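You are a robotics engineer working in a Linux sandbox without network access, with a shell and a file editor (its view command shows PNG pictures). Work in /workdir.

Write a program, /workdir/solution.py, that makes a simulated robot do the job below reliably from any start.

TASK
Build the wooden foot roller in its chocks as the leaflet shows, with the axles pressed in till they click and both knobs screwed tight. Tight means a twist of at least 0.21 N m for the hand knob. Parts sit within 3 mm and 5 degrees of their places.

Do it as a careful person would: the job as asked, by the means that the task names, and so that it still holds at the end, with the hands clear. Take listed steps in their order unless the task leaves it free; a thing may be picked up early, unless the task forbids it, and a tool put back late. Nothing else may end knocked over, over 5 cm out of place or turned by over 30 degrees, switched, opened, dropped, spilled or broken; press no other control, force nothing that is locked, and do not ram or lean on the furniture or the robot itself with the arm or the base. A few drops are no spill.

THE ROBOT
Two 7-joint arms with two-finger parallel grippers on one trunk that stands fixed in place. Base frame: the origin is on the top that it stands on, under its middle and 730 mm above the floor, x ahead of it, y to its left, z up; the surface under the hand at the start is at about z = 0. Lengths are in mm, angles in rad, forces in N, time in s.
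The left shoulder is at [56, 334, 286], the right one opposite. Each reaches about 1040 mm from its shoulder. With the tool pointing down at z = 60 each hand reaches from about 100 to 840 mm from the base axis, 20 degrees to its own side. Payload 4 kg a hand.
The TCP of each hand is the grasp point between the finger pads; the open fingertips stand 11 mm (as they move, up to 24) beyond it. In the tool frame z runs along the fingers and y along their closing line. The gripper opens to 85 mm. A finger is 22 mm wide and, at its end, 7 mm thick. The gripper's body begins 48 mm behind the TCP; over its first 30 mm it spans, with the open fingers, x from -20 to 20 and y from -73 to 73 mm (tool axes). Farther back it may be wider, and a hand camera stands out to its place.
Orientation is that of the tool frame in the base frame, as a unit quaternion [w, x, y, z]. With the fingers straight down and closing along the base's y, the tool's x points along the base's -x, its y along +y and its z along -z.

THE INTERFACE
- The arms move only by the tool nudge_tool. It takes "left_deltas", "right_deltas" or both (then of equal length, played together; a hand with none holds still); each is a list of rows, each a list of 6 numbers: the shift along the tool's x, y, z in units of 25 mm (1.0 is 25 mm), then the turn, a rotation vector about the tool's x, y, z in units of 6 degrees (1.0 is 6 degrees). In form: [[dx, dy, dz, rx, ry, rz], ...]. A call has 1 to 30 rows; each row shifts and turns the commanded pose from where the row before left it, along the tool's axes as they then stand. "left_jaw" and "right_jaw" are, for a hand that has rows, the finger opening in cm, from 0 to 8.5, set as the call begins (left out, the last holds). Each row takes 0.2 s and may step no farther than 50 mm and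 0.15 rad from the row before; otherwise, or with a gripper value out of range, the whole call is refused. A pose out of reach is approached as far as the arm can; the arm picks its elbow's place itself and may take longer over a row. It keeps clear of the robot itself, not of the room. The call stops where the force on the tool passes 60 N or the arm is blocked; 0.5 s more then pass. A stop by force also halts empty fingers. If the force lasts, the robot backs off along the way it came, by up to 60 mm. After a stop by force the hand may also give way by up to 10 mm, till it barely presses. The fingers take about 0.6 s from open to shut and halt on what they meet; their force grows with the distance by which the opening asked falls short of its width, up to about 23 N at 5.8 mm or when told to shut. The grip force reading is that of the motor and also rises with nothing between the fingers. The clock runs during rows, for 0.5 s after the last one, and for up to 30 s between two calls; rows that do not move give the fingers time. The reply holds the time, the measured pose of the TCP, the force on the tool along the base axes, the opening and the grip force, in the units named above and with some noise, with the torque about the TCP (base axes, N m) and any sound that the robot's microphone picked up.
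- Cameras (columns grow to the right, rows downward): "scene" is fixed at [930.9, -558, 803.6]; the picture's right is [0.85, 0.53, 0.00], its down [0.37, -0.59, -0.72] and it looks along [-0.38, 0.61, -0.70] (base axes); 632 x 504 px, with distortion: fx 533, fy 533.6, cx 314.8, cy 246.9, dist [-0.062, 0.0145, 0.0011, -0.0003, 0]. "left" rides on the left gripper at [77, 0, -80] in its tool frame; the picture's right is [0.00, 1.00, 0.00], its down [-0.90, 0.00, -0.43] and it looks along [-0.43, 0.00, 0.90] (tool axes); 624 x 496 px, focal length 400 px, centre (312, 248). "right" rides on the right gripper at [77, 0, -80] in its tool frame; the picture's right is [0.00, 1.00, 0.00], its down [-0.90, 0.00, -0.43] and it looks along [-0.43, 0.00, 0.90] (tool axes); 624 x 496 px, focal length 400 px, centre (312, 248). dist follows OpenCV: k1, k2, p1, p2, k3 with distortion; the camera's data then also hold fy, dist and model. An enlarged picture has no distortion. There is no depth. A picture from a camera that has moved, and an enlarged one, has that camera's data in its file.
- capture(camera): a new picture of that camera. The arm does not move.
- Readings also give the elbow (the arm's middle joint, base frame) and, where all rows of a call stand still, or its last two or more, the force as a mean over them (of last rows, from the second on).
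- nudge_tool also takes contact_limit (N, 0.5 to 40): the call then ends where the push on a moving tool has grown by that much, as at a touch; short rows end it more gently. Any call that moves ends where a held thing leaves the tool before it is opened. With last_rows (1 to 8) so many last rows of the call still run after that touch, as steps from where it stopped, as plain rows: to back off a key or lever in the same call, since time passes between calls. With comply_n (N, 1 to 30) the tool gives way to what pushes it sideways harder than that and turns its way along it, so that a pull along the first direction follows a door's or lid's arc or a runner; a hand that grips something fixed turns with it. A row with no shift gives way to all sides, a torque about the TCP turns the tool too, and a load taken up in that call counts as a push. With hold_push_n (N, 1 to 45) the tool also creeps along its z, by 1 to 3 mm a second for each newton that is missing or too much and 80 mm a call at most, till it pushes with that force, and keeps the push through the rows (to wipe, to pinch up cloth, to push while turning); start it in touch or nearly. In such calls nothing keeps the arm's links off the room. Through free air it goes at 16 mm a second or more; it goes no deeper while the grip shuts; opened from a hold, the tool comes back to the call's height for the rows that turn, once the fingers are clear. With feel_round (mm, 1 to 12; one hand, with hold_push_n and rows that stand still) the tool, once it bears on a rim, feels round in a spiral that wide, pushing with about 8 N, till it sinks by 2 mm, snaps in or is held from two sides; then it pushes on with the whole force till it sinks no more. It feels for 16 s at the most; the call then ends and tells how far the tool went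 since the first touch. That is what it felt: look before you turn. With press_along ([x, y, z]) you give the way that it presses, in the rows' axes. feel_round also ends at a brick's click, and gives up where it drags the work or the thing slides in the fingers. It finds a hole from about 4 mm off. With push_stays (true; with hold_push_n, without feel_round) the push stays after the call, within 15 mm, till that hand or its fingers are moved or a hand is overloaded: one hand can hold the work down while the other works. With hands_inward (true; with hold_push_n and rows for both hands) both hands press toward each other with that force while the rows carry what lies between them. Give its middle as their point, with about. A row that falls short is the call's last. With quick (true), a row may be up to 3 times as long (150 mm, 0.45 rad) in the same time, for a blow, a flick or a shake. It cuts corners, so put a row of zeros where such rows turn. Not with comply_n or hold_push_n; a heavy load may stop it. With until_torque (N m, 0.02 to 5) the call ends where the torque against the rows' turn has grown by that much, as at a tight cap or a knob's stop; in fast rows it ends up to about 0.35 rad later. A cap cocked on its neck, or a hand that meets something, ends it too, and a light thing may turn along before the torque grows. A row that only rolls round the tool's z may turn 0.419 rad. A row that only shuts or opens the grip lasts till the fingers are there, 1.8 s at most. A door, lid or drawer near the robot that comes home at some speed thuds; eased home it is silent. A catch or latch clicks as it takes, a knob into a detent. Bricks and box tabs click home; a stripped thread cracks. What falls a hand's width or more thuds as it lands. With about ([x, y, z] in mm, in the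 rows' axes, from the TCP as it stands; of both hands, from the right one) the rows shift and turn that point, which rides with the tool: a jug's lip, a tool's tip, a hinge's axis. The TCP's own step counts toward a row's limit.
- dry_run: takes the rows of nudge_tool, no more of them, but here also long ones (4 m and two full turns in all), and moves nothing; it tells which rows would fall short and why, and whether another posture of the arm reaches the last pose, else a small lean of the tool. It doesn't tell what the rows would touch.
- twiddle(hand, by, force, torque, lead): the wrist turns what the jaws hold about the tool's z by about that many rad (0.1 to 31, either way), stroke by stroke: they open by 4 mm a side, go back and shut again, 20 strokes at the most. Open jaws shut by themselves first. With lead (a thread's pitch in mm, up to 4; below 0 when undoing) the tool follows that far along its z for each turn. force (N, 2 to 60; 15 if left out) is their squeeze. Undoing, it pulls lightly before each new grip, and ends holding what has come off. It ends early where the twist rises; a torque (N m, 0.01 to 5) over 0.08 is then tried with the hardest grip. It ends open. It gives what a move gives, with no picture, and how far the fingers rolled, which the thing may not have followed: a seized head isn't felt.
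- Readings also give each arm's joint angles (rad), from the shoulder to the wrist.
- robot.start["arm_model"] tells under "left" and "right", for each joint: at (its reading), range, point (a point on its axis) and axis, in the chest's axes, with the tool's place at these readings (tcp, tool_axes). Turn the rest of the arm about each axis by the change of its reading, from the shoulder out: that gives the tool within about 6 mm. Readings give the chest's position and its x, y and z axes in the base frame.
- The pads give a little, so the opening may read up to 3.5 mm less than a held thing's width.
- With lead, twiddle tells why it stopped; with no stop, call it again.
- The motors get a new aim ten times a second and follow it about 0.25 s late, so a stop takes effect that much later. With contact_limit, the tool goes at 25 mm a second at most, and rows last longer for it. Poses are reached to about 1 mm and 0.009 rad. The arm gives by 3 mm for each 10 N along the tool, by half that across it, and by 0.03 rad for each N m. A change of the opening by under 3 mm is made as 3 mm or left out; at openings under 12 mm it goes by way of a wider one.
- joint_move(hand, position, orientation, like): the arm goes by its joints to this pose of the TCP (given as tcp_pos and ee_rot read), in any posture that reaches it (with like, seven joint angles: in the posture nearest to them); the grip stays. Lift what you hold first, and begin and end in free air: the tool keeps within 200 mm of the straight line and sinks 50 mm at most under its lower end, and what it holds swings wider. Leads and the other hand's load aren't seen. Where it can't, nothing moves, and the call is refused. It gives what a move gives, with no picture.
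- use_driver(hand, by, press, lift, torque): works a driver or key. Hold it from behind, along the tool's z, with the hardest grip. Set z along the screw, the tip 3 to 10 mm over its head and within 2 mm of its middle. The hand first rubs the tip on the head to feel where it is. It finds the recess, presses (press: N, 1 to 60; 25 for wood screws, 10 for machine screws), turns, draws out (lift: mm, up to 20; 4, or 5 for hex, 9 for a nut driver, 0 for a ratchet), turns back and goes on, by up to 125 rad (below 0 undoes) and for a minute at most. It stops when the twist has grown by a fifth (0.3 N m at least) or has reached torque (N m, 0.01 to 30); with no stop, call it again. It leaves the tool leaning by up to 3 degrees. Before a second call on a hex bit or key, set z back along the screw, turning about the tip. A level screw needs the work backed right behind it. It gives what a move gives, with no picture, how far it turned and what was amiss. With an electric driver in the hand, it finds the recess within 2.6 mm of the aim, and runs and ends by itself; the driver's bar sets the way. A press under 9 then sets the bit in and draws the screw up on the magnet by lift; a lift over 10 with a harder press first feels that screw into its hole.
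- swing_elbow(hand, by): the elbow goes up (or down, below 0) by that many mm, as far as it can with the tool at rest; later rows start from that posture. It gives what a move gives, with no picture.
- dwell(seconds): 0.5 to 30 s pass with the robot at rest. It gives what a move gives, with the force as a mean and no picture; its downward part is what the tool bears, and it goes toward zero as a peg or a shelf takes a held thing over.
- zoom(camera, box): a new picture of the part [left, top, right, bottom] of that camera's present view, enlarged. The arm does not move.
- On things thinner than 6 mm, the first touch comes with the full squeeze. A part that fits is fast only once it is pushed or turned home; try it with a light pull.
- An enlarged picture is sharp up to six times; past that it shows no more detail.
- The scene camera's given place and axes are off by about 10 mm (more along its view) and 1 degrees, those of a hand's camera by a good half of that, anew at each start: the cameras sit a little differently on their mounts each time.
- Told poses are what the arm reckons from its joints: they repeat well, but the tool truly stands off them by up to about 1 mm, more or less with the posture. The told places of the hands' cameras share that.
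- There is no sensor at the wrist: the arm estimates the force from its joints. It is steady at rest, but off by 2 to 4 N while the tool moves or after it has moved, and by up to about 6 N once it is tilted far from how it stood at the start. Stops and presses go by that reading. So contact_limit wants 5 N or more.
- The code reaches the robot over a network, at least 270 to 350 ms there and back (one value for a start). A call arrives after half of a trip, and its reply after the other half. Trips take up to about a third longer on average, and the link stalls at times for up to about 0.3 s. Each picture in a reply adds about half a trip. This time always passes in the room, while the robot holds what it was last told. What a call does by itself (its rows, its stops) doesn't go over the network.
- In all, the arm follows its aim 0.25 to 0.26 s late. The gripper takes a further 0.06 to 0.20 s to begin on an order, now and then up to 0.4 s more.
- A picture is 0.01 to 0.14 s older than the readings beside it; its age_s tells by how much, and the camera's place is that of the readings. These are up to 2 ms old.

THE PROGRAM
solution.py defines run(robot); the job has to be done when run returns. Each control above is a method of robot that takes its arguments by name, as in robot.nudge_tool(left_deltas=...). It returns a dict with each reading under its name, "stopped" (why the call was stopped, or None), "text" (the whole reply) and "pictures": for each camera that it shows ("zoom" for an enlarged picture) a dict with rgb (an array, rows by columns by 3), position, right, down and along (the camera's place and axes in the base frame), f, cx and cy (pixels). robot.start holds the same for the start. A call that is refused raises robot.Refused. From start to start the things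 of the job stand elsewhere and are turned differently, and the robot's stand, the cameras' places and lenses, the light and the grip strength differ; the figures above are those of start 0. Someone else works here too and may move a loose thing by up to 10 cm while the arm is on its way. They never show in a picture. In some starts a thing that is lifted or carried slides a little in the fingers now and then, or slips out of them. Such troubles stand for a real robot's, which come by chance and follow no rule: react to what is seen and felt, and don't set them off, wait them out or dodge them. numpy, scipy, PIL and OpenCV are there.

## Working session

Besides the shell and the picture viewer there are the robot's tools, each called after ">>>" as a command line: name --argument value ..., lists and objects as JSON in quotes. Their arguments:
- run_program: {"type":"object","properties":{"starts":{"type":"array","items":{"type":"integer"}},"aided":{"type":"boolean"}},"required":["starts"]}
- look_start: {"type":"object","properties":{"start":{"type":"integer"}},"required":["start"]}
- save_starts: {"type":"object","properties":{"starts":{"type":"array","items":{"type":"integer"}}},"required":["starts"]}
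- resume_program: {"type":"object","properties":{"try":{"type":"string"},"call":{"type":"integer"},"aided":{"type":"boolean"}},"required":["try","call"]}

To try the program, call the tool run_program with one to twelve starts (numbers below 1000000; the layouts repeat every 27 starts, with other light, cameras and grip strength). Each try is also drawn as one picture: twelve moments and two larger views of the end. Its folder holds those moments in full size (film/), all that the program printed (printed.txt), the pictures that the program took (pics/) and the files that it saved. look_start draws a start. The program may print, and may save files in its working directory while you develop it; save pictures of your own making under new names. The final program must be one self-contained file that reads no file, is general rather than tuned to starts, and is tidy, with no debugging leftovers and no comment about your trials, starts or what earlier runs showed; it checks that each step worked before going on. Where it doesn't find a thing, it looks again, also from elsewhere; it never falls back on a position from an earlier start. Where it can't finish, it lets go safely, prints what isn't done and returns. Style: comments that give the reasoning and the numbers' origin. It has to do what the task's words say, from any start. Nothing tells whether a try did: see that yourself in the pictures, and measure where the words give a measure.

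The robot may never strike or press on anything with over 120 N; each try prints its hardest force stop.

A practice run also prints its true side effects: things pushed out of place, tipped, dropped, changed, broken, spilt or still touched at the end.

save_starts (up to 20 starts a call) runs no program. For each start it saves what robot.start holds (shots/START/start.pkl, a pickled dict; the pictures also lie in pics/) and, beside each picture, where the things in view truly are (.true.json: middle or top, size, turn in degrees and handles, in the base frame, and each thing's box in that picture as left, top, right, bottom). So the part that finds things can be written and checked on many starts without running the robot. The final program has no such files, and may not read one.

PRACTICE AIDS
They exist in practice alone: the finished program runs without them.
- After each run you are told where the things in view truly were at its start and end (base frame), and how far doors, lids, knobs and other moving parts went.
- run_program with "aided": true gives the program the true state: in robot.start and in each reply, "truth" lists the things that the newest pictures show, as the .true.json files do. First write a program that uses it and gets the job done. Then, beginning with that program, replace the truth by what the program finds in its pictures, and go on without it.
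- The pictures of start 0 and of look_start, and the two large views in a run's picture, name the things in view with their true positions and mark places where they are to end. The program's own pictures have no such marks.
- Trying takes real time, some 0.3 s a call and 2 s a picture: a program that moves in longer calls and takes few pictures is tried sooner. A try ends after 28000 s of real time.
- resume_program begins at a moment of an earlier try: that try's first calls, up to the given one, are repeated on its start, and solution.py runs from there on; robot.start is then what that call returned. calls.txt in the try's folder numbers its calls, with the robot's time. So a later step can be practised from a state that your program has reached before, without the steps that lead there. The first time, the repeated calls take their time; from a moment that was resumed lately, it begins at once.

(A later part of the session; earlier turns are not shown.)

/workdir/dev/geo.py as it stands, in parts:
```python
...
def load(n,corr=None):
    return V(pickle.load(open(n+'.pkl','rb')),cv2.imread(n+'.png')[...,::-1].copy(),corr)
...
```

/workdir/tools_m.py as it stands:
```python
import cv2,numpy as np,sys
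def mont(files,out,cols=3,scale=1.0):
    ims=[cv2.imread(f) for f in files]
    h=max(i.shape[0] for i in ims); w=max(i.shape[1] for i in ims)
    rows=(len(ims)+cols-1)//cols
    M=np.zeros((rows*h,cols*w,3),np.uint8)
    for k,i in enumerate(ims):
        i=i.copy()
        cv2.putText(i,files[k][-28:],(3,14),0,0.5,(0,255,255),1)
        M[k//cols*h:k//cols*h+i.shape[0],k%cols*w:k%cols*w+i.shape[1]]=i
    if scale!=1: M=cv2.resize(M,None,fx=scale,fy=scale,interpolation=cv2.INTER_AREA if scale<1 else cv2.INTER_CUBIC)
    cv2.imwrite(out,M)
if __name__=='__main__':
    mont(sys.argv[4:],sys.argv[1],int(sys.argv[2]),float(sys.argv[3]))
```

```bash
cd /workdir; cat runs/007*/printed.txt
```

```text
2.4 [  85.5 -212.5 -132.3] 0 err [-0.2 -0.6  0.5] [ 0.   -0.11 -0.11] [0.0, 0.4, 0.3]
[-0.2 -0.4  0.3] [0.1, 0.4, 0.2]
[-0.2 -0.4  0.3] [0.1, 0.4, 0.2]
[-0.2 -0.4  0.3] [0.1, 0.5, 0.2]
7.5 [20.  0.  0.] 0 err [ 0.  -0.4  0.7] [-0.11  0.   -0.11] [-1.4, 0.9, 0.3]
8.6 [-20.   0.   0.] 0 err [0.1 0.  0.5] [-0.11 -0.23  0.  ] [-1.4, 0.4, -2.5]
9.6 [20.  0.  0.] 0 err [ 0.4 -0.8  0.5] [-0.11  0.   -0.11] [1.0, 0.7, -1.5]
10.7 [-20.   0.   0.] 0 err [0.2 0.4 0.3] [-0.11 -0.23  0.  ] [1.8, 0.1, -0.3]
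11.8 [ 0. 20.  0.] 0 err [-0.1 -0.4  0.7] [-0.23 -0.11 -0.11] [0.9, 0.9, -2.2]
12.8 [  0. -20.   0.] 0 err [0.  0.4 0.9] [ 0.   -0.11  0.  ] [1.3, -0.2, -1.4]
13.8 [ 0. 20.  0.] 0 err [-0.6 -0.8  0.2] [-0.23 -0.11 -0.11] [-1.4, -0.3, -1.0]
14.9 [  0. -20.   0.] 0 err [0.8 0.2 0.8] [ 0.   -0.11  0.  ] [1.6, -0.3, -0.7]
15.9 [ 0.  0. 20.] 0 err [0.3 0.  1.1] [-0.11 -0.23  0.  ] [-0.7, 0.4, -0.9]
16.9 [  0.   0. -20.] 0 err [ 0.2 -0.9  0.6] [-0.11 -0.11 -0.11] [1.2, -0.8, 1.0]
17.9 [ 0.  0. 20.] 0 err [ 0.1 -0.4  0.5] [-0.11 -0.23  0.  ] [1.1, -0.2, -0.9]
18.9 [  0.   0. -20.] 0 err [-0.1 -0.7  1.1] [-0.11 -0.11 -0.11] [-0.1, -0.7, -1.6]
20.9 [20.  0.  0.] 4 err [ 0.2 -0.6  0.2] [-0.11 -0.11 -0.11] [0.9, 0.8, 0.1]
23.0 [-20.   0.   0.] 4 err [-0.1 -0.4  0.4] [-0.11 -0.11  0.  ] [1.4, 1.0, -0.4]
25.0 [ 0. 20.  0.] 4 err [-0.1 -0.5  0.2] [-0.11 -0.11  0.  ] [-0.7, 0.8, -2.1]
27.0 [  0. -20.   0.] 4 err [-0.1  0.1  0.5] [-0.11 -0.11 -0.11] [0.2, 1.2, -0.5]
29.0 [ 0.  0. 20.] 4 err [-0.1 -0.9  0.7] [-0.11 -0.11 -0.11] [0.6, 0.4, -1.3]
31.1 [  0.   0. -20.] 4 err [ 0.3 -0.1  0.5] [-0.11 -0.11 -0.11] [1.6, -0.4, 0.6]
32.2 [0.3 0.  0. ] 0 err [ 0.  -0.1  0.5] [-0.11 -0.11 -0.11] [1.5, -0.5, 0.5]
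33.2 [0.3 0.  0. ] 0 err [-0.3 -0.1  0.5] [-0.11 -0.11 -0.11] [1.6, -0.5, 0.6]
34.2 [0.3 0.  0. ] 0 err [-0.1 -0.6  0.6] [-0.11 -0.11 -0.11] [1.3, -0.1, 0.4]
35.3 [0.3 0.  0. ] 0 err [-0.4 -0.5  0.8] [-0.11 -0.11  0.  ] [1.3, -0.2, 0.3]
36.4 [0.3 0.  0. ] 0 err [0.1 0.  0.8] [-0.11 -0.23 -0.11] [1.6, -0.1, -0.5]
37.4 [0.  0.3 0. ] 0 err [0.3 0.  0.5] [-0.11 -0.11 -0.11] [1.3, 0.1, -0.7]
38.5 [0.  0.3 0. ] 0 err [ 0.3 -0.3  0.5] [-0.11 -0.11 -0.11] [1.3, 0.1, -0.7]
39.5 [0.  0.3 0. ] 0 err [ 0.3 -0.6  0.5] [-0.11 -0.11  0.  ] [1.3, 0.1, -0.7]
40.5 [0.  0.3 0. ] 0 err [ 0.3 -0.9  0.5] [-0.11 -0.11 -0.11] [1.3, 0.1, -0.7]
41.5 [0.  0.3 0. ] 0 err [0.2 0.3 0.7] [-0.11 -0.11  0.  ] [0.9, 0.1, -1.5]
42.6 [0. 0. 0.] 0 err [0.2 0.2 0.7] [-0.11 -0.11 -0.11] [0.9, 0.1, -1.5]
43.7 [0. 0. 0.] 0 err [0.2 0.2 0.7] [-0.11 -0.11 -0.11] [0.9, 0.1, -1.5]
44.7 [0. 0. 0.] 0 err [0.2 0.3 0.7] [-0.11 -0.11  0.  ] [0.9, 0.1, -1.5]
45.9 [ 0.  0. -3.] 0 err [0.3 0.2 0.1] [-0.11 -0.11 -0.11] [1.5, -0.1, -0.9]
47.0 [ 0.  0. -3.] 0 err [0.4 0.  0.9] [-0.11 -0.11 -0.11] [1.1, -1.7, -0.7]
48.0 [ 0.  0. -3.] 0 err [0.3 0.  0.7] [-0.11 -0.11 -0.11] [1.3, -2.0, -0.9]
49.0 [ 0.  0. -3.] 0 err [0.4 0.  0.5] [-0.11 -0.11  0.  ] [0.1, -1.8, -0.2]
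50.1 [ 0.  0. -3.] 0 err [ 0.6 -0.2  0.2] [-0.11 -0.11  0.  ] [0.4, -1.1, -0.3]
51.2 [5. 5. 5.] 0 err [ 0.3 -0.3  1.3] [-0.11 -0.11 -0.11] [-0.3, -0.8, -0.7]
52.3 [-0.3  0.3 -1.3] 0 err [ 0.5 -0.4  0.8] [-0.11 -0.11  0.  ] [-0.3, -0.7, -1.4]
   to target [ 0.2 -0.1 -0.5]
53.3 [-0.2  0.1  0.5] 0 err [ 0.7 -0.6  0.4] [-0.11 -0.11  0.  ] [-0.3, -0.7, -1.4]
   to target [ 0.2 -0.2 -0.4]
54.4 [-0.2  0.2  0.4] 0 err [ 0.1 -0.5  0.9] [-0.11 -0.11  0.  ] [0.6, -1.1, -1.3]
   to target [-0.6  0.1  0.5]
55.4 [5. 5. 5.] 0 err [-0.2 -0.6  0.6] [-0.11 -0.11 -0.11] [2.4, -0.5, -1.7]
56.5 [ 0.2  0.6 -0.6] 0 err [ 0.5 -0.3  0.9] [-0.11 -0.11  0.  ] [2.5, -0.6, -1.3]
   to target [0.7 0.3 0.3]
57.6 [-0.7 -0.3 -0.3] 0 err [ 0.5 -1.   0.9] [-0.11 -0.11 -0.11] [2.0, -1.0, -1.0]
   to target [ 0.  -0.7  0. ]
58.6 [-9.09494702e-13  7.00000000e-01  0.00000000e+00] 0 err [-0.2 -0.6  1.2] [-0.11 -0.11  0.  ] [1.9, -0.8, -1.2]
   to target [-0.7  0.4  0.3]
59.6 [5. 5. 5.] 0 err [ 0.  -0.3  0.5] [-0.11 -0.11 -0.11] [1.0, 0.1, -1.1]
60.7 [-3.75166564e-12  3.00000000e-01 -5.00000000e-01] 0 err [ 0.1 -0.3  0.7] [-0.11 -0.11 -0.11] [1.2, 0.1, -1.1]
   to target [0.1 0.  0.2]
61.7 [-1.00000000e-01 -2.55795385e-13 -2.00000000e-01] 0 err [ 0.2 -0.3  1. ] [-0.11 -0.11  0.  ] [1.2, 0.1, -1.2]
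   to target [0.1 0.  0.3]
62.8 [-1.00000000e-01 -2.55795385e-13 -3.00000000e-01] 0 err [ 0.3 -0.3  1.3] [-0.11 -0.11  0.  ] [1.2, 0.1, -1.2]
   to target [0.1 0.  0.3]
63.9 [5. 5. 5.] 0 err [-0.3 -0.5  1.1] [-0.11 -0.11 -0.11] [1.1, 0.9, -1.0]
64.9 [ 0.3  0.5 -1.1] 0 err [ 0.  -0.2  0.6] [-0.11 -0.11  0.  ] [1.5, 0.3, -0.4]
   to target [ 0.3  0.3 -0.5]
65.9 [-0.3 -0.3  0.5] 0 err [0.2 0.  0.3] [-0.11 -0.11 -0.11] [1.5, 0.3, -0.3]
   to target [ 0.2  0.2 -0.3]
67.0 [-0.2 -0.2  0.3] 0 err [-0.2 -0.5  0.9] [-0.11 -0.11 -0.11] [1.5, 0.8, -0.6]
   to target [-0.4 -0.5  0.6]
68.0 [5. 5. 5.] 0 err [-0.3 -0.5  0.9] [-0.11 -0.11  0.  ] [2.2, 1.2, -1.1]
69.0 [ 0.3  0.5 -0.9] 0 err [ 0.1 -0.1  0.5] [-0.11 -0.11  0.  ] [0.9, 1.9, -1.1]
   to target [ 0.4  0.4 -0.4]
70.1 [-0.4 -0.4  0.4] 0 err [-0.3 -0.8  1.3] [-0.11 -0.11 -0.11] [0.7, 1.9, -0.7]
   to target [-0.4 -0.7  0.8]
71.1 [ 0.4  0.7 -0.8] 0 err [ 0.4 -0.7  1. ] [-0.11 -0.11  0.  ] [0.2, 1.6, -0.3]
   to target [ 0.7  0.1 -0.3]
72.2 [5. 5. 5.] 0 err [ 0.2 -0.4  0.9] [-0.11 -0.11  0.  ] [0.9, 1.2, -1.4]
73.3 [-0.2  0.4 -0.9] 0 err [ 0.2 -0.6  0.8] [-0.11 -0.11  0.  ] [0.4, 0.7, -1.3]
   to target [ 0.  -0.2 -0.1]
74.3 [-2.41129783e-10  2.00000000e-01  1.00000000e-01] 0 err [ 0.1 -0.8  0.5] [-0.11 -0.11 -0.11] [0.4, 0.7, -1.3]
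   to target [-0.1 -0.2 -0.3]
75.5 [0.1 0.2 0.3] 0 err [-0.1 -0.5  0.8] [-0.11 -0.11 -0.11] [0.1, 0.6, -1.6]
   to target [-0.2  0.3  0.3]
```

```bash
cd /workdir
python3 - <<'E'
import pickle,numpy as np
for s in list(range(0,40,2))+[27]:
    d=pickle.load(open(f'shots/{s}/start.pkl','rb'))
    print(s,np.round(d['left_tcp_pos']).astype(int),np.round(d['left_joint angles'],1),np.round(d['right_tcp_pos']).astype(int),np.round(d['right_joint angles'],1),d['pictures']['left']['f'],d['pictures']['left']['rgb'].shape[:2],'dist' in d['pictures']['left'],np.round(d['arm_model']['left']['point'][0]),round(d['chest position'][2]))
E
python3 tools_m.py tmp/a.png 3 1 shots/{6,9,10,20,24,25}/pics/000_right.png shots/{24,9,25}/pics/000_left.png
```

```text
0 [390 244 361] [-0.8  0.4 -1.5  1.6  0.4  1.5  2.4] [452 -84 302] [ 0.3  0.4 -0.4  1.4  0.2  1.4  2.4] 399.6 (496, 624) False [  60.  330. -128.] 286
2 [444 312 352] [-0.7  0.3 -1.   1.5  0.2  1.5  2.8] [ 437 -144  340] [-0.   0.3 -0.7  1.4  0.2  1.5  2.5] 399.6 (496, 624) False [  60.  330. -128.] 286
4 [392 242 328] [ 2.3 -0.7  1.3  1.7  0.6  1.6  2.1] [ 499 -335  244] [-0.8  0.9 -1.6  1.6  0.9  1.6  2.3] 399.6 (496, 624) False [  60.  330. -128.] 286
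6 [430 162 343] [ 0.   0.3 -0.5  1.5  0.1  1.4  2.6] [ 469 -275  355] [-0.6  0.5 -1.3  1.4  0.5  1.6  2.5] 399.6 (496, 624) False [  60.  330. -128.] 286
8 [458  44 364] [ 0.5  0.4 -0.2  1.1  0.1  1.6  2.5] [ 533 -456  263] [ 0.3  0.6  0.9  1.4 -0.4  1.4 -2.5] 399.6 (496, 624) False [  60.  330. -128.] 286
10 [437 141 322] [ 0.   0.3 -0.6  1.5  0.2  1.4  2.5] [ 450 -306  296] [-0.8  0.6 -1.5  1.6  0.6  1.5  2.4] 399.6 (496, 624) False [  60.  330. -128.] 286
12 [441 129 283] [ 0.   0.4 -0.7  1.5  0.2  1.3  2.4] [ 429 -166  292] [-0.1  0.3 -0.7  1.6  0.2  1.3  2.5] 399.6 (496, 624) False [  60.  330. -128.] 286
14 [420 188 358] [-0.5  0.4 -1.3  1.5  0.4  1.5  2.4] [ 441 -131  312] [-0.   0.4 -0.7  1.5  0.3  1.4  2.4] 399.6 (496, 624) False [  60.  330. -128.] 286
16 [437 143 267] [ 0.   0.4 -0.6  1.6  0.2  1.2  2.5] [ 486 -245  297] [-0.5  0.6 -1.2  1.5  0.5  1.4  2.5] 399.6 (496, 624) False [  60.  330. -128.] 286
18 [474 266 268] [-0.3  0.4 -0.7  1.6  0.2  1.2  2.8] [ 436 -144  337] [-0.   0.3 -0.7  1.4  0.2  1.4  2.5] 399.6 (496, 624) False [  60.  330. -128.] 286
20 [390 244 319] [ 2.2 -0.6  1.4  1.8  0.6  1.5  2.2] [ 435 -151  288] [-0.1  0.4 -0.8  1.6  0.3  1.3  2.4] 399.6 (496, 624) False [  60.  330. -128.] 286
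22 [431 158 264] [-0.1  0.4 -0.7  1.6  0.3  1.2  2.5] [ 474 -266  267] [-0.6  0.6 -1.2  1.6  0.5  1.3  2.5] 399.6 (496, 624) False [  60.  330. -128.] 286
24 [429 163 357] [-0.1  0.3 -0.7  1.4  0.2  1.5  2.5] [ 484 -248  295] [-0.5  0.6 -1.2  1.5  0.5  1.4  2.5] 399.6 (496, 624) False [  60.  330. -128.] 286
26 [451  89 276] [ 0.2  0.4 -0.5  1.5  0.2  1.3  2.4] [ 468 -278  348] [-0.7  0.6 -1.4  1.4  0.6  1.6  2.5] 399.6 (496, 624) False [  60.  330. -128.] 286
28 [436 148 335] [-0.1  0.3 -0.7  1.4  0.2  1.4  2.5] [ 449 -307  311] [-0.8  0.6 -1.5  1.6  0.6  1.5  2.4] 399.6 (496, 624) False [  60.  330. -128.] 286
30 [438 141 344] [-0.   0.3 -0.7  1.4  0.2  1.5  2.5] [ 478 -259  335] [-0.6  0.6 -1.3  1.4  0.5  1.6  2.5] 399.6 (496, 624) False [  60.  330. -128.] 286
32 [446 114 297] [ 0.1  0.4 -0.6  1.5  0.2  1.3  2.4] [ 474 -267  278] [-0.6  0.6 -1.3  1.6  0.6  1.4  2.4] 399.6 (496, 624) False [  60.  330. -128.] 286
34 [448 104 316] [ 0.2  0.4 -0.5  1.4  0.2  1.4  2.4] [ 443 -316  312] [-0.9  0.6 -1.6  1.6  0.6  1.5  2.4] 399.6 (496, 624) False [  60.  330. -128.] 286
36 [402 224 343] [-0.7  0.4 -1.4  1.6  0.4  1.5  2.4] [ 442 -125  335] [ 0.1  0.3 -0.6  1.4  0.2  1.4  2.5] 399.6 (496, 624) False [  60.  330. -128.] 286
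38 [418 191 292] [-0.3  0.3 -0.9  1.7  0.3  1.3  2.5] [ 434 -152  298] [-0.1  0.4 -0.7  1.6  0.2  1.3  2.5] 399.6 (496, 624) False [  60.  330. -128.] 286
27 [386 251 300] [-0.3  0.1 -0.6  1.8  0.1  1.3  2.8] [ 438 -140  339] [-0.   0.3 -0.7  1.4  0.2  1.5  2.5] 399.6 (496, 624) False [  60.  330. -128.] 286
```

View /workdir/tmp/a.png

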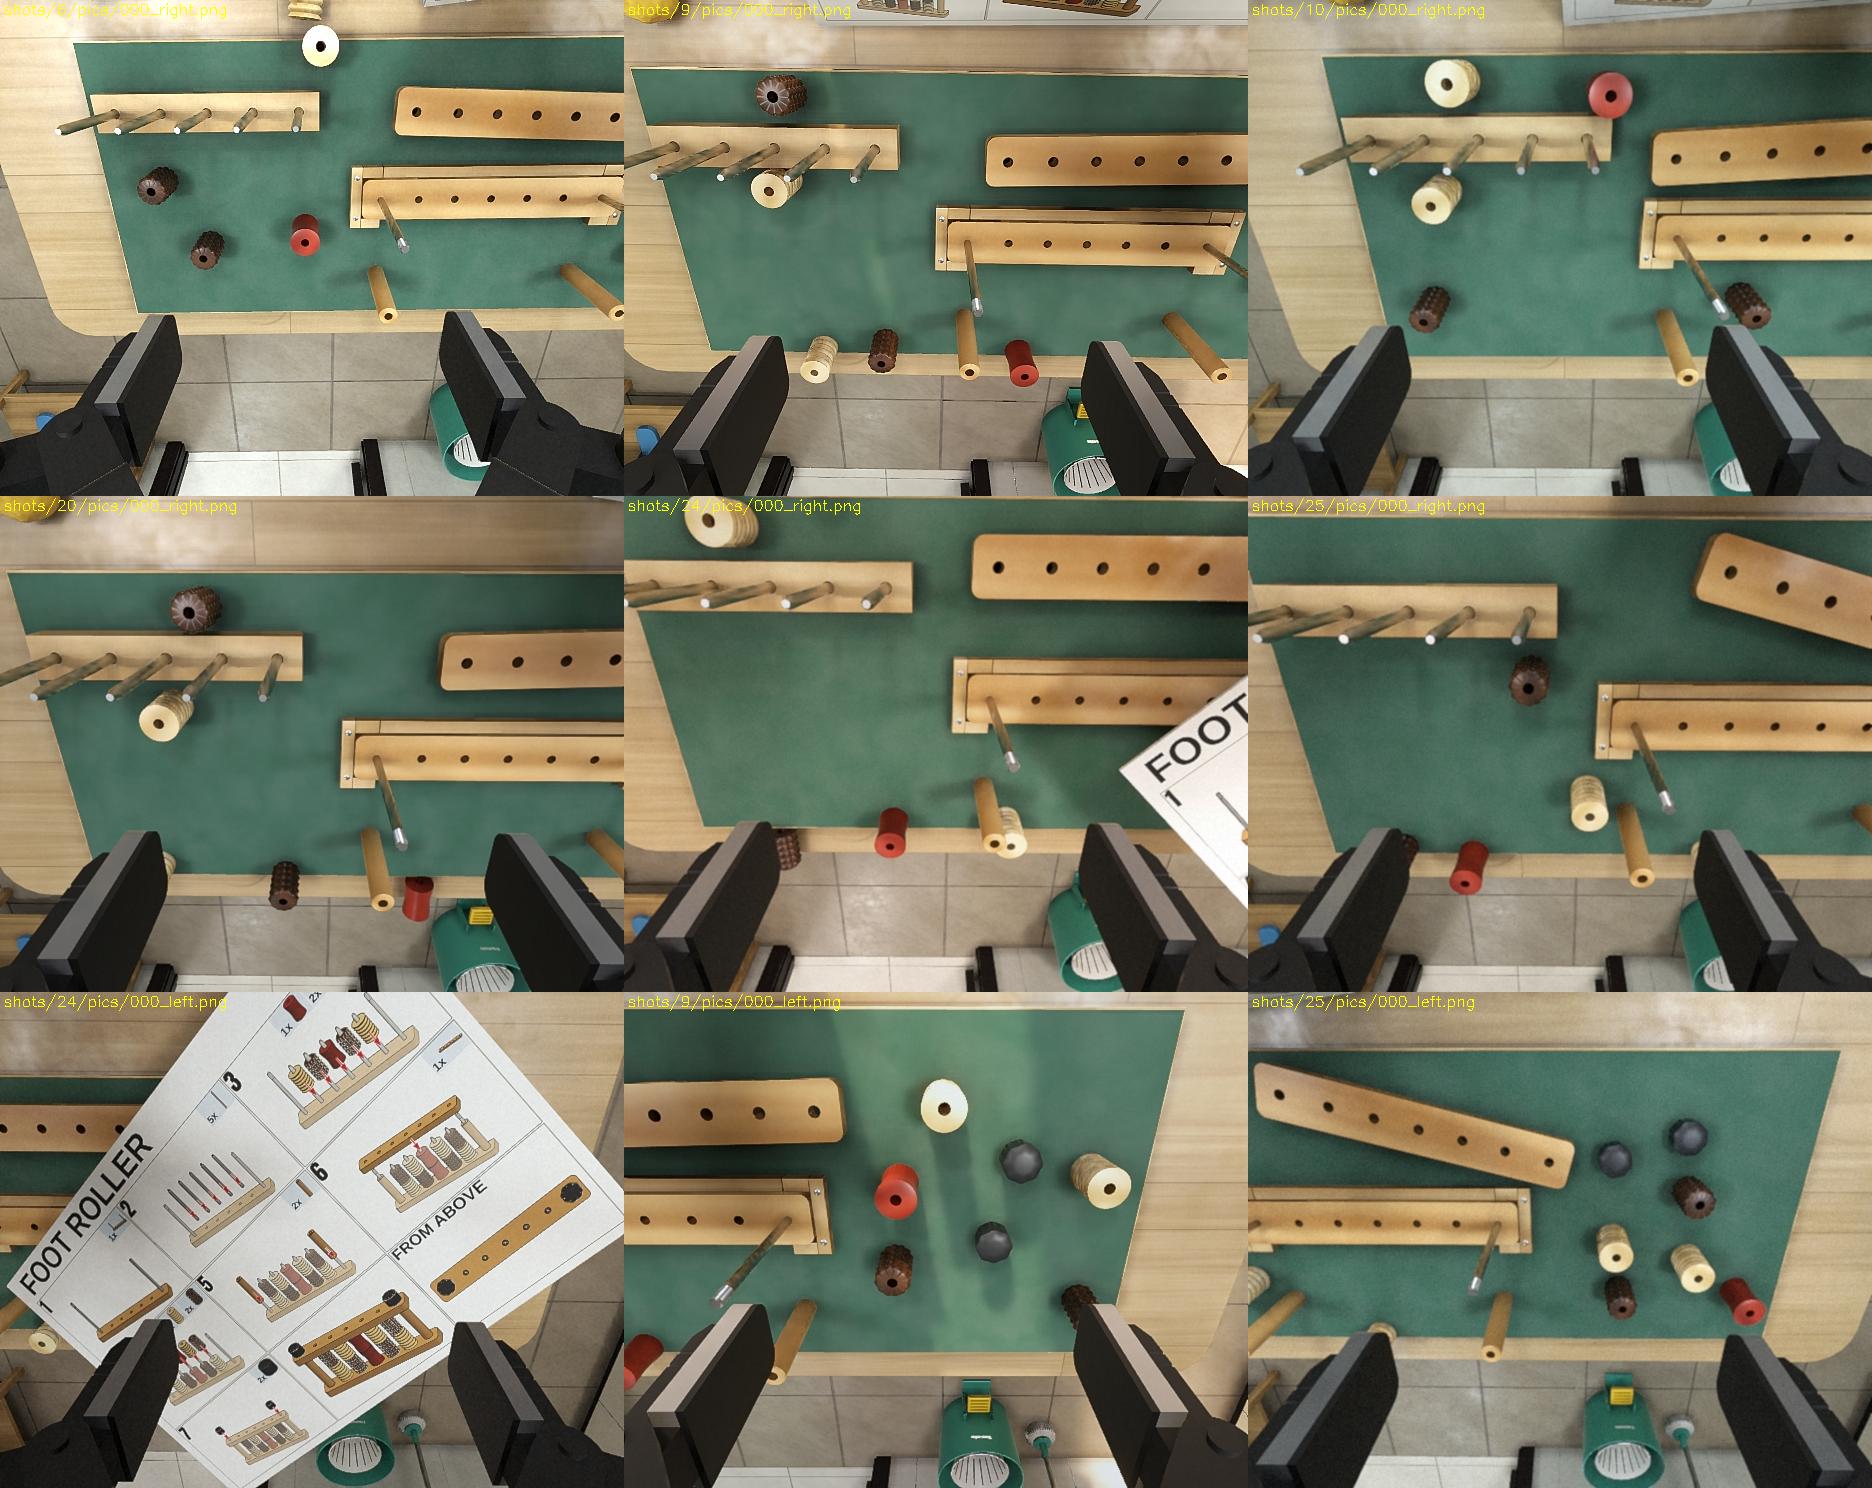

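```bash
cd /workdir; cat > dev/base2.py <<'E'
import numpy as np, cv2, pickle
from scipy.spatial.transform import Rotation as Rot
from PIL import Image
LOG=open('log.txt','w')
def log(*a): print(*a,file=LOG,flush=True)
def quat_R(q): return Rot.from_quat([q[1],q[2],q[3],q[0]]).as_matrix()
def down(yaw, tilt=0.0):
    return Rot.from_euler('z',yaw,degrees=True).as_matrix()@np.diag([-1.,1,-1])@Rot.from_euler('y',tilt,degrees=True).as_matrix()
class A:
    def __init__(s,robot,h):
        s.r=robot; s.h=h; s.L=dict(robot.start); s.p,s.R=s.pose(); s.tilt=0; s.yaw=np.degrees(np.arctan2(-s.R[0,1],s.R[1,1]))
    def pose(s): return np.array(s.L[s.h+'_tcp_pos'],float), quat_R(s.L[s.h+'_ee_rot'])
    def call(s,name,tag='',**k):
        r=getattr(s.r,name)(**k); s.L.update(r); L=s.L; h=s.h
        extra=[l[:200] for l in L['text'].split('\n') if not l.startswith(('left_','right_','chest','time')) and 'allow' not in l]
        log(f"{L['time']:.1f} {h[0]} {tag} -> {L[h+'_tcp_pos']} F{L[h+'_ft_force']} M{L[h+'_moment']} gap {L[h+'_finger_gap']} g{L[h+'_grasp_force']} J{np.round(L[h+'_joint angles'],1).tolist()} {extra}")
        return r
    def go(s,p=None,yaw=None,tilt=None,jaw=None,step=45,hold=0,free=True,**k):
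        p=s.p if p is None else np.array(p,float); yaw=s.yaw if yaw is None else yaw; tilt=s.tilt if tilt is None else tilt
        n=int(max(1,np.ceil(np.linalg.norm(p-s.p)/step),np.ceil(np.hypot(yaw-s.yaw,tilt-s.tilt)/8)))
        rows=[];Rc=s.R
        for i in range(1,n+1):
            Rn=down(s.yaw+(yaw-s.yaw)*i/n,s.tilt+(tilt-s.tilt)*i/n)
            rows.append([float(v) for v in np.r_[Rc.T@(p-s.p)/n/25,np.degrees(Rot.from_matrix(Rc.T@Rn).as_rotvec())/6]]); Rc=Rn
        rows+=[[0]*6]*hold
        for i in range(0,len(rows),30):
            kk=dict(k); kk[s.h+'_deltas']=rows[i:i+30]
            if jaw is not None: kk[s.h+'_jaw']=jaw/10
            r=s.call('nudge_tool',f'go {p.round(1)} {yaw:.0f} {tilt:.0f}',**kk)
        s.p,s.R,s.yaw,s.tilt=p.copy(),Rc,yaw,tilt
        if free or r['stopped']: s.sync(bool(r['stopped']))
        return r
    def sync(s,hard=False):
        p,R=s.pose(); d=p-s.p; w=Rot.from_matrix(R@s.R.T).as_rotvec()
        s.p=s.p+d*(1 if hard or np.linalg.norm(d)>1.8 else .3)
        s.R=Rot.from_rotvec(w*(1 if np.linalg.norm(w)>.01 else .3)).as_matrix()@s.R
    def snap(s,name,box=None,cam=None):
        cam=cam or s.h
        r=s.r.capture(camera=cam) if box is None else s.r.zoom(camera=cam,box=[int(b) for b in box])
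        p=r['pictures'][cam if box is None else 'zoom']
        Image.fromarray(p['rgb']).save(name+'.png')
        d={k:v for k,v in p.items() if k!='rgb'}
        d['state']={k:v for k,v in s.L.items() if k not in('pictures','text')}; d['truth']=r.get('truth'); d['hand']=s.h
        pickle.dump(d,open(name+'.pkl','wb'))
        return r
E
cat > dev/e5.py <<'E'
def run(robot):
    L,R=A(robot,'left'),A(robot,'right'); T=robot.start['truth']
    sp=[t['centre'] for t in T if t['name']=='spacer']
    rx,ry=sp[0][0]-100,(sp[0][1]+sp[-1][1])/2
    L.go([rx-110,ry+420,340])
    for a,sg in((R,-1),(L,1)):
        n=a.h[0]
        for i,(dx,dy,z,yaw) in enumerate([(-140,330,330,0),(-10,330,300,0),(-10,110,300,0),(-130,110,330,0),(-30,0,220,0),(0,0,220,65),(0,40,200,110)]):
            a.go([rx+dx,ry+sg*dy,z],sg*yaw,hold=1); a.snap(f'{n}{i}')
        if a is R: a.go([rx-110,ry-420,340],0)
    a=L
    def rel(r,name):
        p,Rm=a.pose()
        c=[t for t in r['truth'] if t['name']==name]
        t=min(c,key=lambda t:np.linalg.norm(np.array(t['centre'])-p))
        log('   REL',name,(Rm.T@(np.array(t['centre'])-p)).round(1),t['tilt'],t['yaw']); return t
    things=[t for t in T if 'roller' in t['name'] and t['centre'][1]>ry+160][:3]+[t for t in T if t['name']=='spacer' and t['centre'][1]>ry]
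    for i,t in enumerate(things):
        c=np.array(t['centre']); top=t['foot_top_z'][1]
        oth=[np.array(o['centre'][:2])-c[:2] for o in T if o is not t]
        def clear(y):
            u=np.array([-np.sin(np.radians(y)),np.cos(np.radians(y))])
            return min(np.linalg.norm(o-s*30*u) for o in oth for s in(-1,1))
        yaw=max(range(0,121,15),key=clear)
        a.go([a.p[0],a.p[1],280]); a.go([c[0],c[1],280],yaw,jaw=48)
        a.go([c[0],c[1],top+70],hold=1); t2=rel(a.snap(f'p{i}_0'),t['name'])
        if np.linalg.norm(np.array(t2['centre'])-c)>3: log('MOVED',c,t2); continue
        a.go([c[0],c[1],top+3],step=25); rel(a.snap(f'p{i}_1'),t['name'])
        a.go(jaw=0,hold=4,free=False)
        a.go([c[0],c[1],top+60],step=20); rel(a.snap(f'p{i}_2'),t['name'])
        a.go([c[0],c[1],270]); a.go([rx,ry+40,270],65); rel(a.snap(f'p{i}_3'),t['name'])
        a.go([c[0],c[1],270],yaw); a.go([c[0],c[1],top+25]); rel(a.snap(f'p{i}_4'),t['name'])
        a.go([c[0],c[1],top+3],step=5,contact_limit=6); a.go(jaw=48,hold=2,free=False); a.go([c[0],c[1],top+70])
E
cat dev/base2.py dev/e5.py > solution.py
```

```text
(no output)
```

>>> run_program --starts '[27,30,32,33,34,47]' --aided true

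```text
start 27: the program ran to its end; ended at 165 s after 102 calls; force stops 0; side effects: none; picture: runs/008_start27/film.png
truly, at the start (base frame, mm): ribbed roller middle [728.0, 7.0, 15.0], turned 90.0 degrees; studded roller middle [518.0, 242.0, 35.0], turned 92.0 degrees; waisted roller middle [577.0, 250.0, 35.0], turned -141.0 degrees; studded roller middle [381.0, -176.0, 35.0], turned 10.0 degrees; ribbed roller middle [526.0, 414.0, 35.0], turned -9.0 degrees; studded roller middle [597.0, -18.0, 35.0], turned -131.0 degrees; ribbed roller middle [601.0, -298.0, 35.0], turned -178.0 degrees; waisted roller middle [340.0, -270.0, 15.0], turned 90.0 degrees; ribbed roller middle [628.0, 245.0, 35.0], turned 90.0 degrees; studded roller middle [610.0, 372.0, 35.0], turned 137.0 degrees; spacer middle [633.0, -95.0, 59.0], turned 90.0 degrees; spacer middle [633.0, 145.0, 59.0], turned 90.0 degrees; side rail with holes middle [423.0, 25.0, 20.0], turned 90.0 degrees; axle middle [438.0, -365.0, 76.0], turned 90.0 degrees; axle middle [438.0, -320.0, 76.0], turned 90.0 degrees; axle middle [438.0, -275.0, 76.0], turned 90.0 degrees
truly, at the end (base frame, mm): ribbed roller middle [728.0, 7.0, 15.0], turned 90.0 degrees; studded roller middle [518.0, 242.0, 35.0], turned 91.0 degrees; waisted roller middle [577.0, 250.0, 35.0], turned -142.0 degrees; studded roller middle [381.0, -176.0, 35.0], turned 10.0 degrees; studded roller middle [597.0, -18.0, 35.0], turned -131.0 degrees; ribbed roller middle [601.0, -298.0, 35.0], turned -178.0 degrees; waisted roller middle [340.0, -270.0, 15.0], turned 90.0 degrees; ribbed roller middle [628.0, 245.0, 35.0], turned 90.0 degrees; studded roller middle [610.0, 372.0, 35.0], turned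 137.0 degrees; spacer middle [633.0, -95.0, 59.0], turned 90.0 degrees; spacer middle [632.0, 145.0, 59.0], turned 90.0 degrees; side rail with holes middle [423.0, 25.0, 20.0], turned 90.0 degrees; axle middle [438.0, -365.0, 76.0], turned 90.0 degrees; axle middle [438.0, -320.0, 76.0], turned 90.0 degrees; axle middle [438.0, -275.0, 76.0], turned 90.0 degrees; axle middle [438.0, -230.0, 76.0], turned 90.0 degrees

start 30: the program ran to its end; ended at 160 s after 102 calls; force stops 0; side effects: none; picture: runs/008_start30/film.png
truly, at the start (base frame, mm): ribbed roller middle [679.0, -8.0, 35.0], turned 95.0 degrees; studded roller middle [504.0, 211.0, 35.0], turned 95.0 degrees; waisted roller middle [570.0, 186.0, 35.0], turned 140.0 degrees; studded roller middle [638.0, -422.0, 35.0], turned -154.0 degrees; ribbed roller middle [508.0, 290.0, 35.0], turned 170.0 degrees; studded roller middle [333.0, -430.0, 15.0], turned -91.0 degrees; ribbed roller middle [627.0, -236.0, 35.0], turned -95.0 degrees; waisted roller middle [692.0, -186.0, 35.0], turned -53.0 degrees; ribbed roller middle [615.0, 129.0, 35.0], turned -7.0 degrees; studded roller middle [620.0, 266.0, 35.0], turned -100.0 degrees; spacer middle [633.0, -195.0, 59.0], turned 90.0 degrees; spacer middle [633.0, 45.0, 59.0], turned 90.0 degrees; side rail with holes middle [418.0, -102.0, 20.0], turned 81.0 degrees; axle middle [438.0, -465.0, 76.0], turned 90.0 degrees; axle middle [438.0, -420.0, 76.0], turned 90.0 degrees; axle middle [438.0, -375.0, 76.0], turned 90.0 degrees
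truly, at the end (base frame, mm): ribbed roller middle [679.0, -8.0, 35.0], turned 95.0 degrees; studded roller middle [503.0, 212.0, 35.0], turned 95.0 degrees; waisted roller middle [570.0, 186.0, 35.0], turned 141.0 degrees; studded roller middle [638.0, -422.0, 35.0], turned -154.0 degrees; ribbed roller middle [508.0, 290.0, 35.0], turned 169.0 degrees; studded roller middle [333.0, -430.0, 15.0], turned -91.0 degrees; ribbed roller middle [627.0, -236.0, 35.0], turned -95.0 degrees; waisted roller middle [692.0, -186.0, 35.0], turned -53.0 degrees; ribbed roller middle [615.0, 129.0, 35.0], turned -7.0 degrees; studded roller middle [620.0, 266.0, 35.0], turned -100.0 degrees; spacer middle [633.0, -195.0, 59.0], turned 90.0 degrees; spacer middle [632.0, 45.0, 59.0], turned 97.0 degrees; side rail with holes middle [418.0, -102.0, 20.0], turned 81.0 degrees; axle middle [438.0, -465.0, 76.0], turned 90.0 degrees; axle middle [438.0, -420.0, 76.0], turned 90.0 degrees; axle middle [438.0, -375.0, 76.0], turned 90.0 degrees

start 32: the program ran to its end; ended at 146 s after 88 calls; force stops 0; side effects: none; picture: runs/008_start32/film.png
truly, at the start (base frame, mm): ribbed roller middle [574.0, -257.0, 35.0], turned 19.0 degrees; studded roller middle [481.0, 136.0, 35.0], turned 164.0 degrees; waisted roller middle [580.0, 277.0, 35.0], turned -70.0 degrees; studded roller middle [641.0, -338.0, 35.0], turned -154.0 degrees; ribbed roller middle [414.0, 216.0, 35.0], turned 80.0 degrees; studded roller middle [624.0, -36.0, 35.0], turned -145.0 degrees; ribbed roller middle [293.0, -394.0, 15.0], turned 83.0 degrees; waisted roller middle [434.0, -357.0, 35.0], turned -104.0 degrees; ribbed roller middle [482.0, 264.0, 35.0], turned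 -82.0 degrees; studded roller middle [581.0, 180.0, 35.0], turned 162.0 degrees; spacer middle [583.0, -195.0, 59.0], turned 90.0 degrees; spacer middle [583.0, 45.0, 59.0], turned 90.0 degrees; side rail with holes middle [373.0, -75.0, 20.0], turned 90.0 degrees; axle middle [388.0, -465.0, 76.0], turned 90.0 degrees; axle middle [388.0, -420.0, 76.0], turned 90.0 degrees; axle middle [388.0, -375.0, 76.0], turned 90.0 degrees
truly, at the end (base frame, mm): ribbed roller middle [574.0, -257.0, 35.0], turned 19.0 degrees; studded roller middle [482.0, 136.0, 35.0], turned 164.0 degrees; waisted roller middle [501.0, 298.0, 35.0], turned -69.0 degrees; studded roller middle [641.0, -338.0, 35.0], turned -154.0 degrees; ribbed roller middle [414.0, 216.0, 35.0], turned 87.0 degrees; studded roller middle [624.0, -36.0, 35.0], turned -145.0 degrees; ribbed roller middle [293.0, -394.0, 15.0], turned 83.0 degrees; waisted roller middle [434.0, -357.0, 35.0], turned -104.0 degrees; ribbed roller middle [482.0, 264.0, 35.0], turned -82.0 degrees; studded roller middle [581.0, 180.0, 35.0], turned 162.0 degrees; spacer middle [583.0, -195.0, 59.0], turned 90.0 degrees; spacer middle [582.0, 45.0, 59.0], turned 98.0 degrees; side rail with holes middle [373.0, -75.0, 20.0], turned 90.0 degrees; axle middle [388.0, -465.0, 76.0], turned 90.0 degrees; axle middle [388.0, -420.0, 76.0], turned 90.0 degrees; axle middle [388.0, -375.0, 76.0], turned 90.0 degrees

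start 33: the program ran to its end; ended at 170 s after 102 calls; force stops 0; side effects: none; picture: runs/008_start33/film.png
truly, at the start (base frame, mm): ribbed roller middle [381.0, -264.0, 35.0], turned 101.0 degrees; studded roller middle [611.0, 178.0, 35.0], turned -169.0 degrees; waisted roller middle [515.0, 154.0, 35.0], turned 131.0 degrees; studded roller middle [511.0, -436.0, 35.0], turned -75.0 degrees; ribbed roller middle [501.0, 290.0, 35.0], turned -109.0 degrees; studded roller middle [588.0, -393.0, 35.0], turned -59.0 degrees; ribbed roller middle [335.0, -276.0, 15.0], turned -96.0 degrees; waisted roller middle [570.0, -281.0, 35.0], turned 26.0 degrees; ribbed roller middle [615.0, 313.0, 35.0], turned 17.0 degrees; studded roller middle [605.0, 124.0, 35.0], turned 70.0 degrees; spacer middle [633.0, -195.0, 59.0], turned 90.0 degrees; spacer middle [633.0, 45.0, 59.0], turned 90.0 degrees; side rail with holes middle [445.0, -45.0, 20.0], turned -92.0 degrees; axle middle [438.0, -465.0, 76.0], turned 90.0 degrees; axle middle [438.0, -420.0, 76.0], turned 90.0 degrees; axle middle [438.0, -375.0, 76.0], turned 90.0 degrees
truly, at the end (base frame, mm): ribbed roller middle [381.0, -264.0, 35.0], turned 101.0 degrees; studded roller middle [611.0, 179.0, 35.0], turned -169.0 degrees; waisted roller middle [515.0, 154.0, 35.0], turned 131.0 degrees; studded roller middle [511.0, -436.0, 35.0], turned -75.0 degrees; ribbed roller middle [500.0, 290.0, 35.0], turned -112.0 degrees; studded roller middle [588.0, -393.0, 35.0], turned -59.0 degrees; ribbed roller middle [335.0, -276.0, 15.0], turned -96.0 degrees; waisted roller middle [570.0, -281.0, 35.0], turned 26.0 degrees; ribbed roller middle [615.0, 313.0, 35.0],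 turned 17.0 degrees; studded roller middle [605.0, 124.0, 35.0], turned 70.0 degrees; spacer middle [633.0, -195.0, 59.0], turned 90.0 degrees; spacer middle [633.0, 46.0, 59.0], turned 83.0 degrees; side rail with holes middle [445.0, -45.0, 20.0], turned -92.0 degrees; axle middle [438.0, -465.0, 76.0], turned 90.0 degrees; axle middle [438.0, -420.0, 76.0], turned 90.0 degrees; axle middle [438.0, -375.0, 76.0], turned 90.0 degrees

start 34: the program ran to its end; ended at 158 s after 102 calls; force stops 0; side effects: none; picture: runs/008_start34/film.png
truly, at the start (base frame, mm): ribbed roller middle [332.0, -352.0, 15.0], turned -96.0 degrees; studded roller middle [460.0, 128.0, 35.0], turned 172.0 degrees; waisted roller middle [553.0, 307.0, 35.0], turned -42.0 degrees; studded roller middle [448.0, -231.0, 35.0], turned 47.0 degrees; ribbed roller middle [575.0, 198.0, 35.0], turned 115.0 degrees; studded roller middle [597.0, -128.0, 35.0], turned 104.0 degrees; ribbed roller middle [564.0, -357.0, 35.0], turned -20.0 degrees; waisted roller middle [390.0, -287.0, 35.0], turned -64.0 degrees; ribbed roller middle [628.0, 145.0, 35.0], turned 90.0 degrees; studded roller middle [457.0, 242.0, 35.0], turned -7.0 degrees; spacer middle [633.0, -195.0, 59.0], turned 90.0 degrees; spacer middle [633.0, 45.0, 59.0], turned 90.0 degrees; side rail with holes middle [415.0, -52.0, 20.0], turned 86.0 degrees; axle middle [438.0, -465.0, 76.0], turned 90.0 degrees; axle middle [438.0, -420.0, 76.0], turned 90.0 degrees; axle middle [438.0, -375.0, 76.0], turned 90.0 degrees
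truly, at the end (base frame, mm): ribbed roller middle [332.0, -352.0, 15.0], turned -96.0 degrees; studded roller middle [460.0, 128.0, 35.0], turned 171.0 degrees; waisted roller middle [553.0, 307.0, 35.0], turned -41.0 degrees; studded roller middle [448.0, -231.0, 35.0], turned 47.0 degrees; ribbed roller middle [575.0, 200.0, 35.0], turned 119.0 degrees; studded roller middle [597.0, -128.0, 35.0], turned 104.0 degrees; ribbed roller middle [564.0, -357.0, 35.0], turned -20.0 degrees; waisted roller middle [390.0, -287.0, 35.0], turned -64.0 degrees; ribbed roller middle [628.0, 145.0, 35.0], turned 90.0 degrees; studded roller middle [457.0, 242.0, 35.0], turned -7.0 degrees; spacer middle [633.0, -195.0, 59.0], turned 90.0 degrees; spacer middle [633.0, 45.0, 59.0], turned 90.0 degrees; side rail with holes middle [415.0, -52.0, 20.0], turned 86.0 degrees; axle middle [438.0, -465.0, 76.0], turned 90.0 degrees; axle middle [438.0, -420.0, 76.0], turned 90.0 degrees; axle middle [438.0, -375.0, 76.0], turned 90.0 degrees

start 47: the program ran to its end; ended at 153 s after 102 calls; force stops 0; side effects: none; picture: runs/008_start47/film.png
truly, at the start (base frame, mm): ribbed roller middle [673.0, -325.0, 35.0], turned 134.0 degrees; studded roller middle [595.0, 334.0, 35.0], turned -38.0 degrees; waisted roller middle [510.0, 240.0, 35.0], turned -85.0 degrees; studded roller middle [683.0, -186.0, 35.0], turned -87.0 degrees; ribbed roller middle [606.0, 395.0, 35.0], turned 82.0 degrees; studded roller middle [400.0, -246.0, 35.0], turned 150.0 degrees; ribbed roller middle [487.0, -282.0, 35.0], turned 153.0 degrees; waisted roller middle [719.0, -35.0, 15.0], turned -89.0 degrees; ribbed roller middle [600.0, 245.0, 35.0], turned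 -73.0 degrees; studded roller middle [505.0, 313.0, 35.0], turned 161.0 degrees; spacer middle [633.0, -95.0, 59.0], turned 90.0 degrees; spacer middle [633.0, 145.0, 59.0], turned 90.0 degrees; side rail with holes middle [440.0, 94.0, 20.0], turned -88.0 degrees; axle middle [438.0, -365.0, 76.0], turned 90.0 degrees; axle middle [438.0, -320.0, 76.0], turned 90.0 degrees; axle middle [438.0, -275.0, 76.0], turned 90.0 degrees
truly, at the end (base frame, mm): ribbed roller middle [673.0, -325.0, 35.0], turned 134.0 degrees; studded roller middle [596.0, 334.0, 35.0], turned -35.0 degrees; waisted roller middle [510.0, 240.0, 35.0], turned -86.0 degrees; studded roller middle [683.0, -186.0, 35.0], turned -87.0 degrees; ribbed roller middle [606.0, 395.0, 35.0], turned 81.0 degrees; studded roller middle [400.0, -246.0, 35.0], turned 150.0 degrees; ribbed roller middle [487.0, -282.0, 35.0], turned 153.0 degrees; waisted roller middle [719.0, -35.0, 15.0], turned -89.0 degrees; ribbed roller middle [600.0, 245.0, 35.0], turned -73.0 degrees; studded roller middle [505.0, 313.0, 35.0], turned 161.0 degrees; spacer middle [633.0, -95.0, 59.0], turned 90.0 degrees; spacer middle [633.0, 145.0, 59.0], turned 84.0 degrees; side rail with holes middle [440.0, 94.0, 20.0], turned -88.0 degrees; axle middle [438.0, -365.0, 76.0], turned 90.0 degrees; axle middle [438.0, -320.0, 76.0], turned 90.0 degrees; axle middle [438.0, -275.0, 76.0], turned 90.0 degrees
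```

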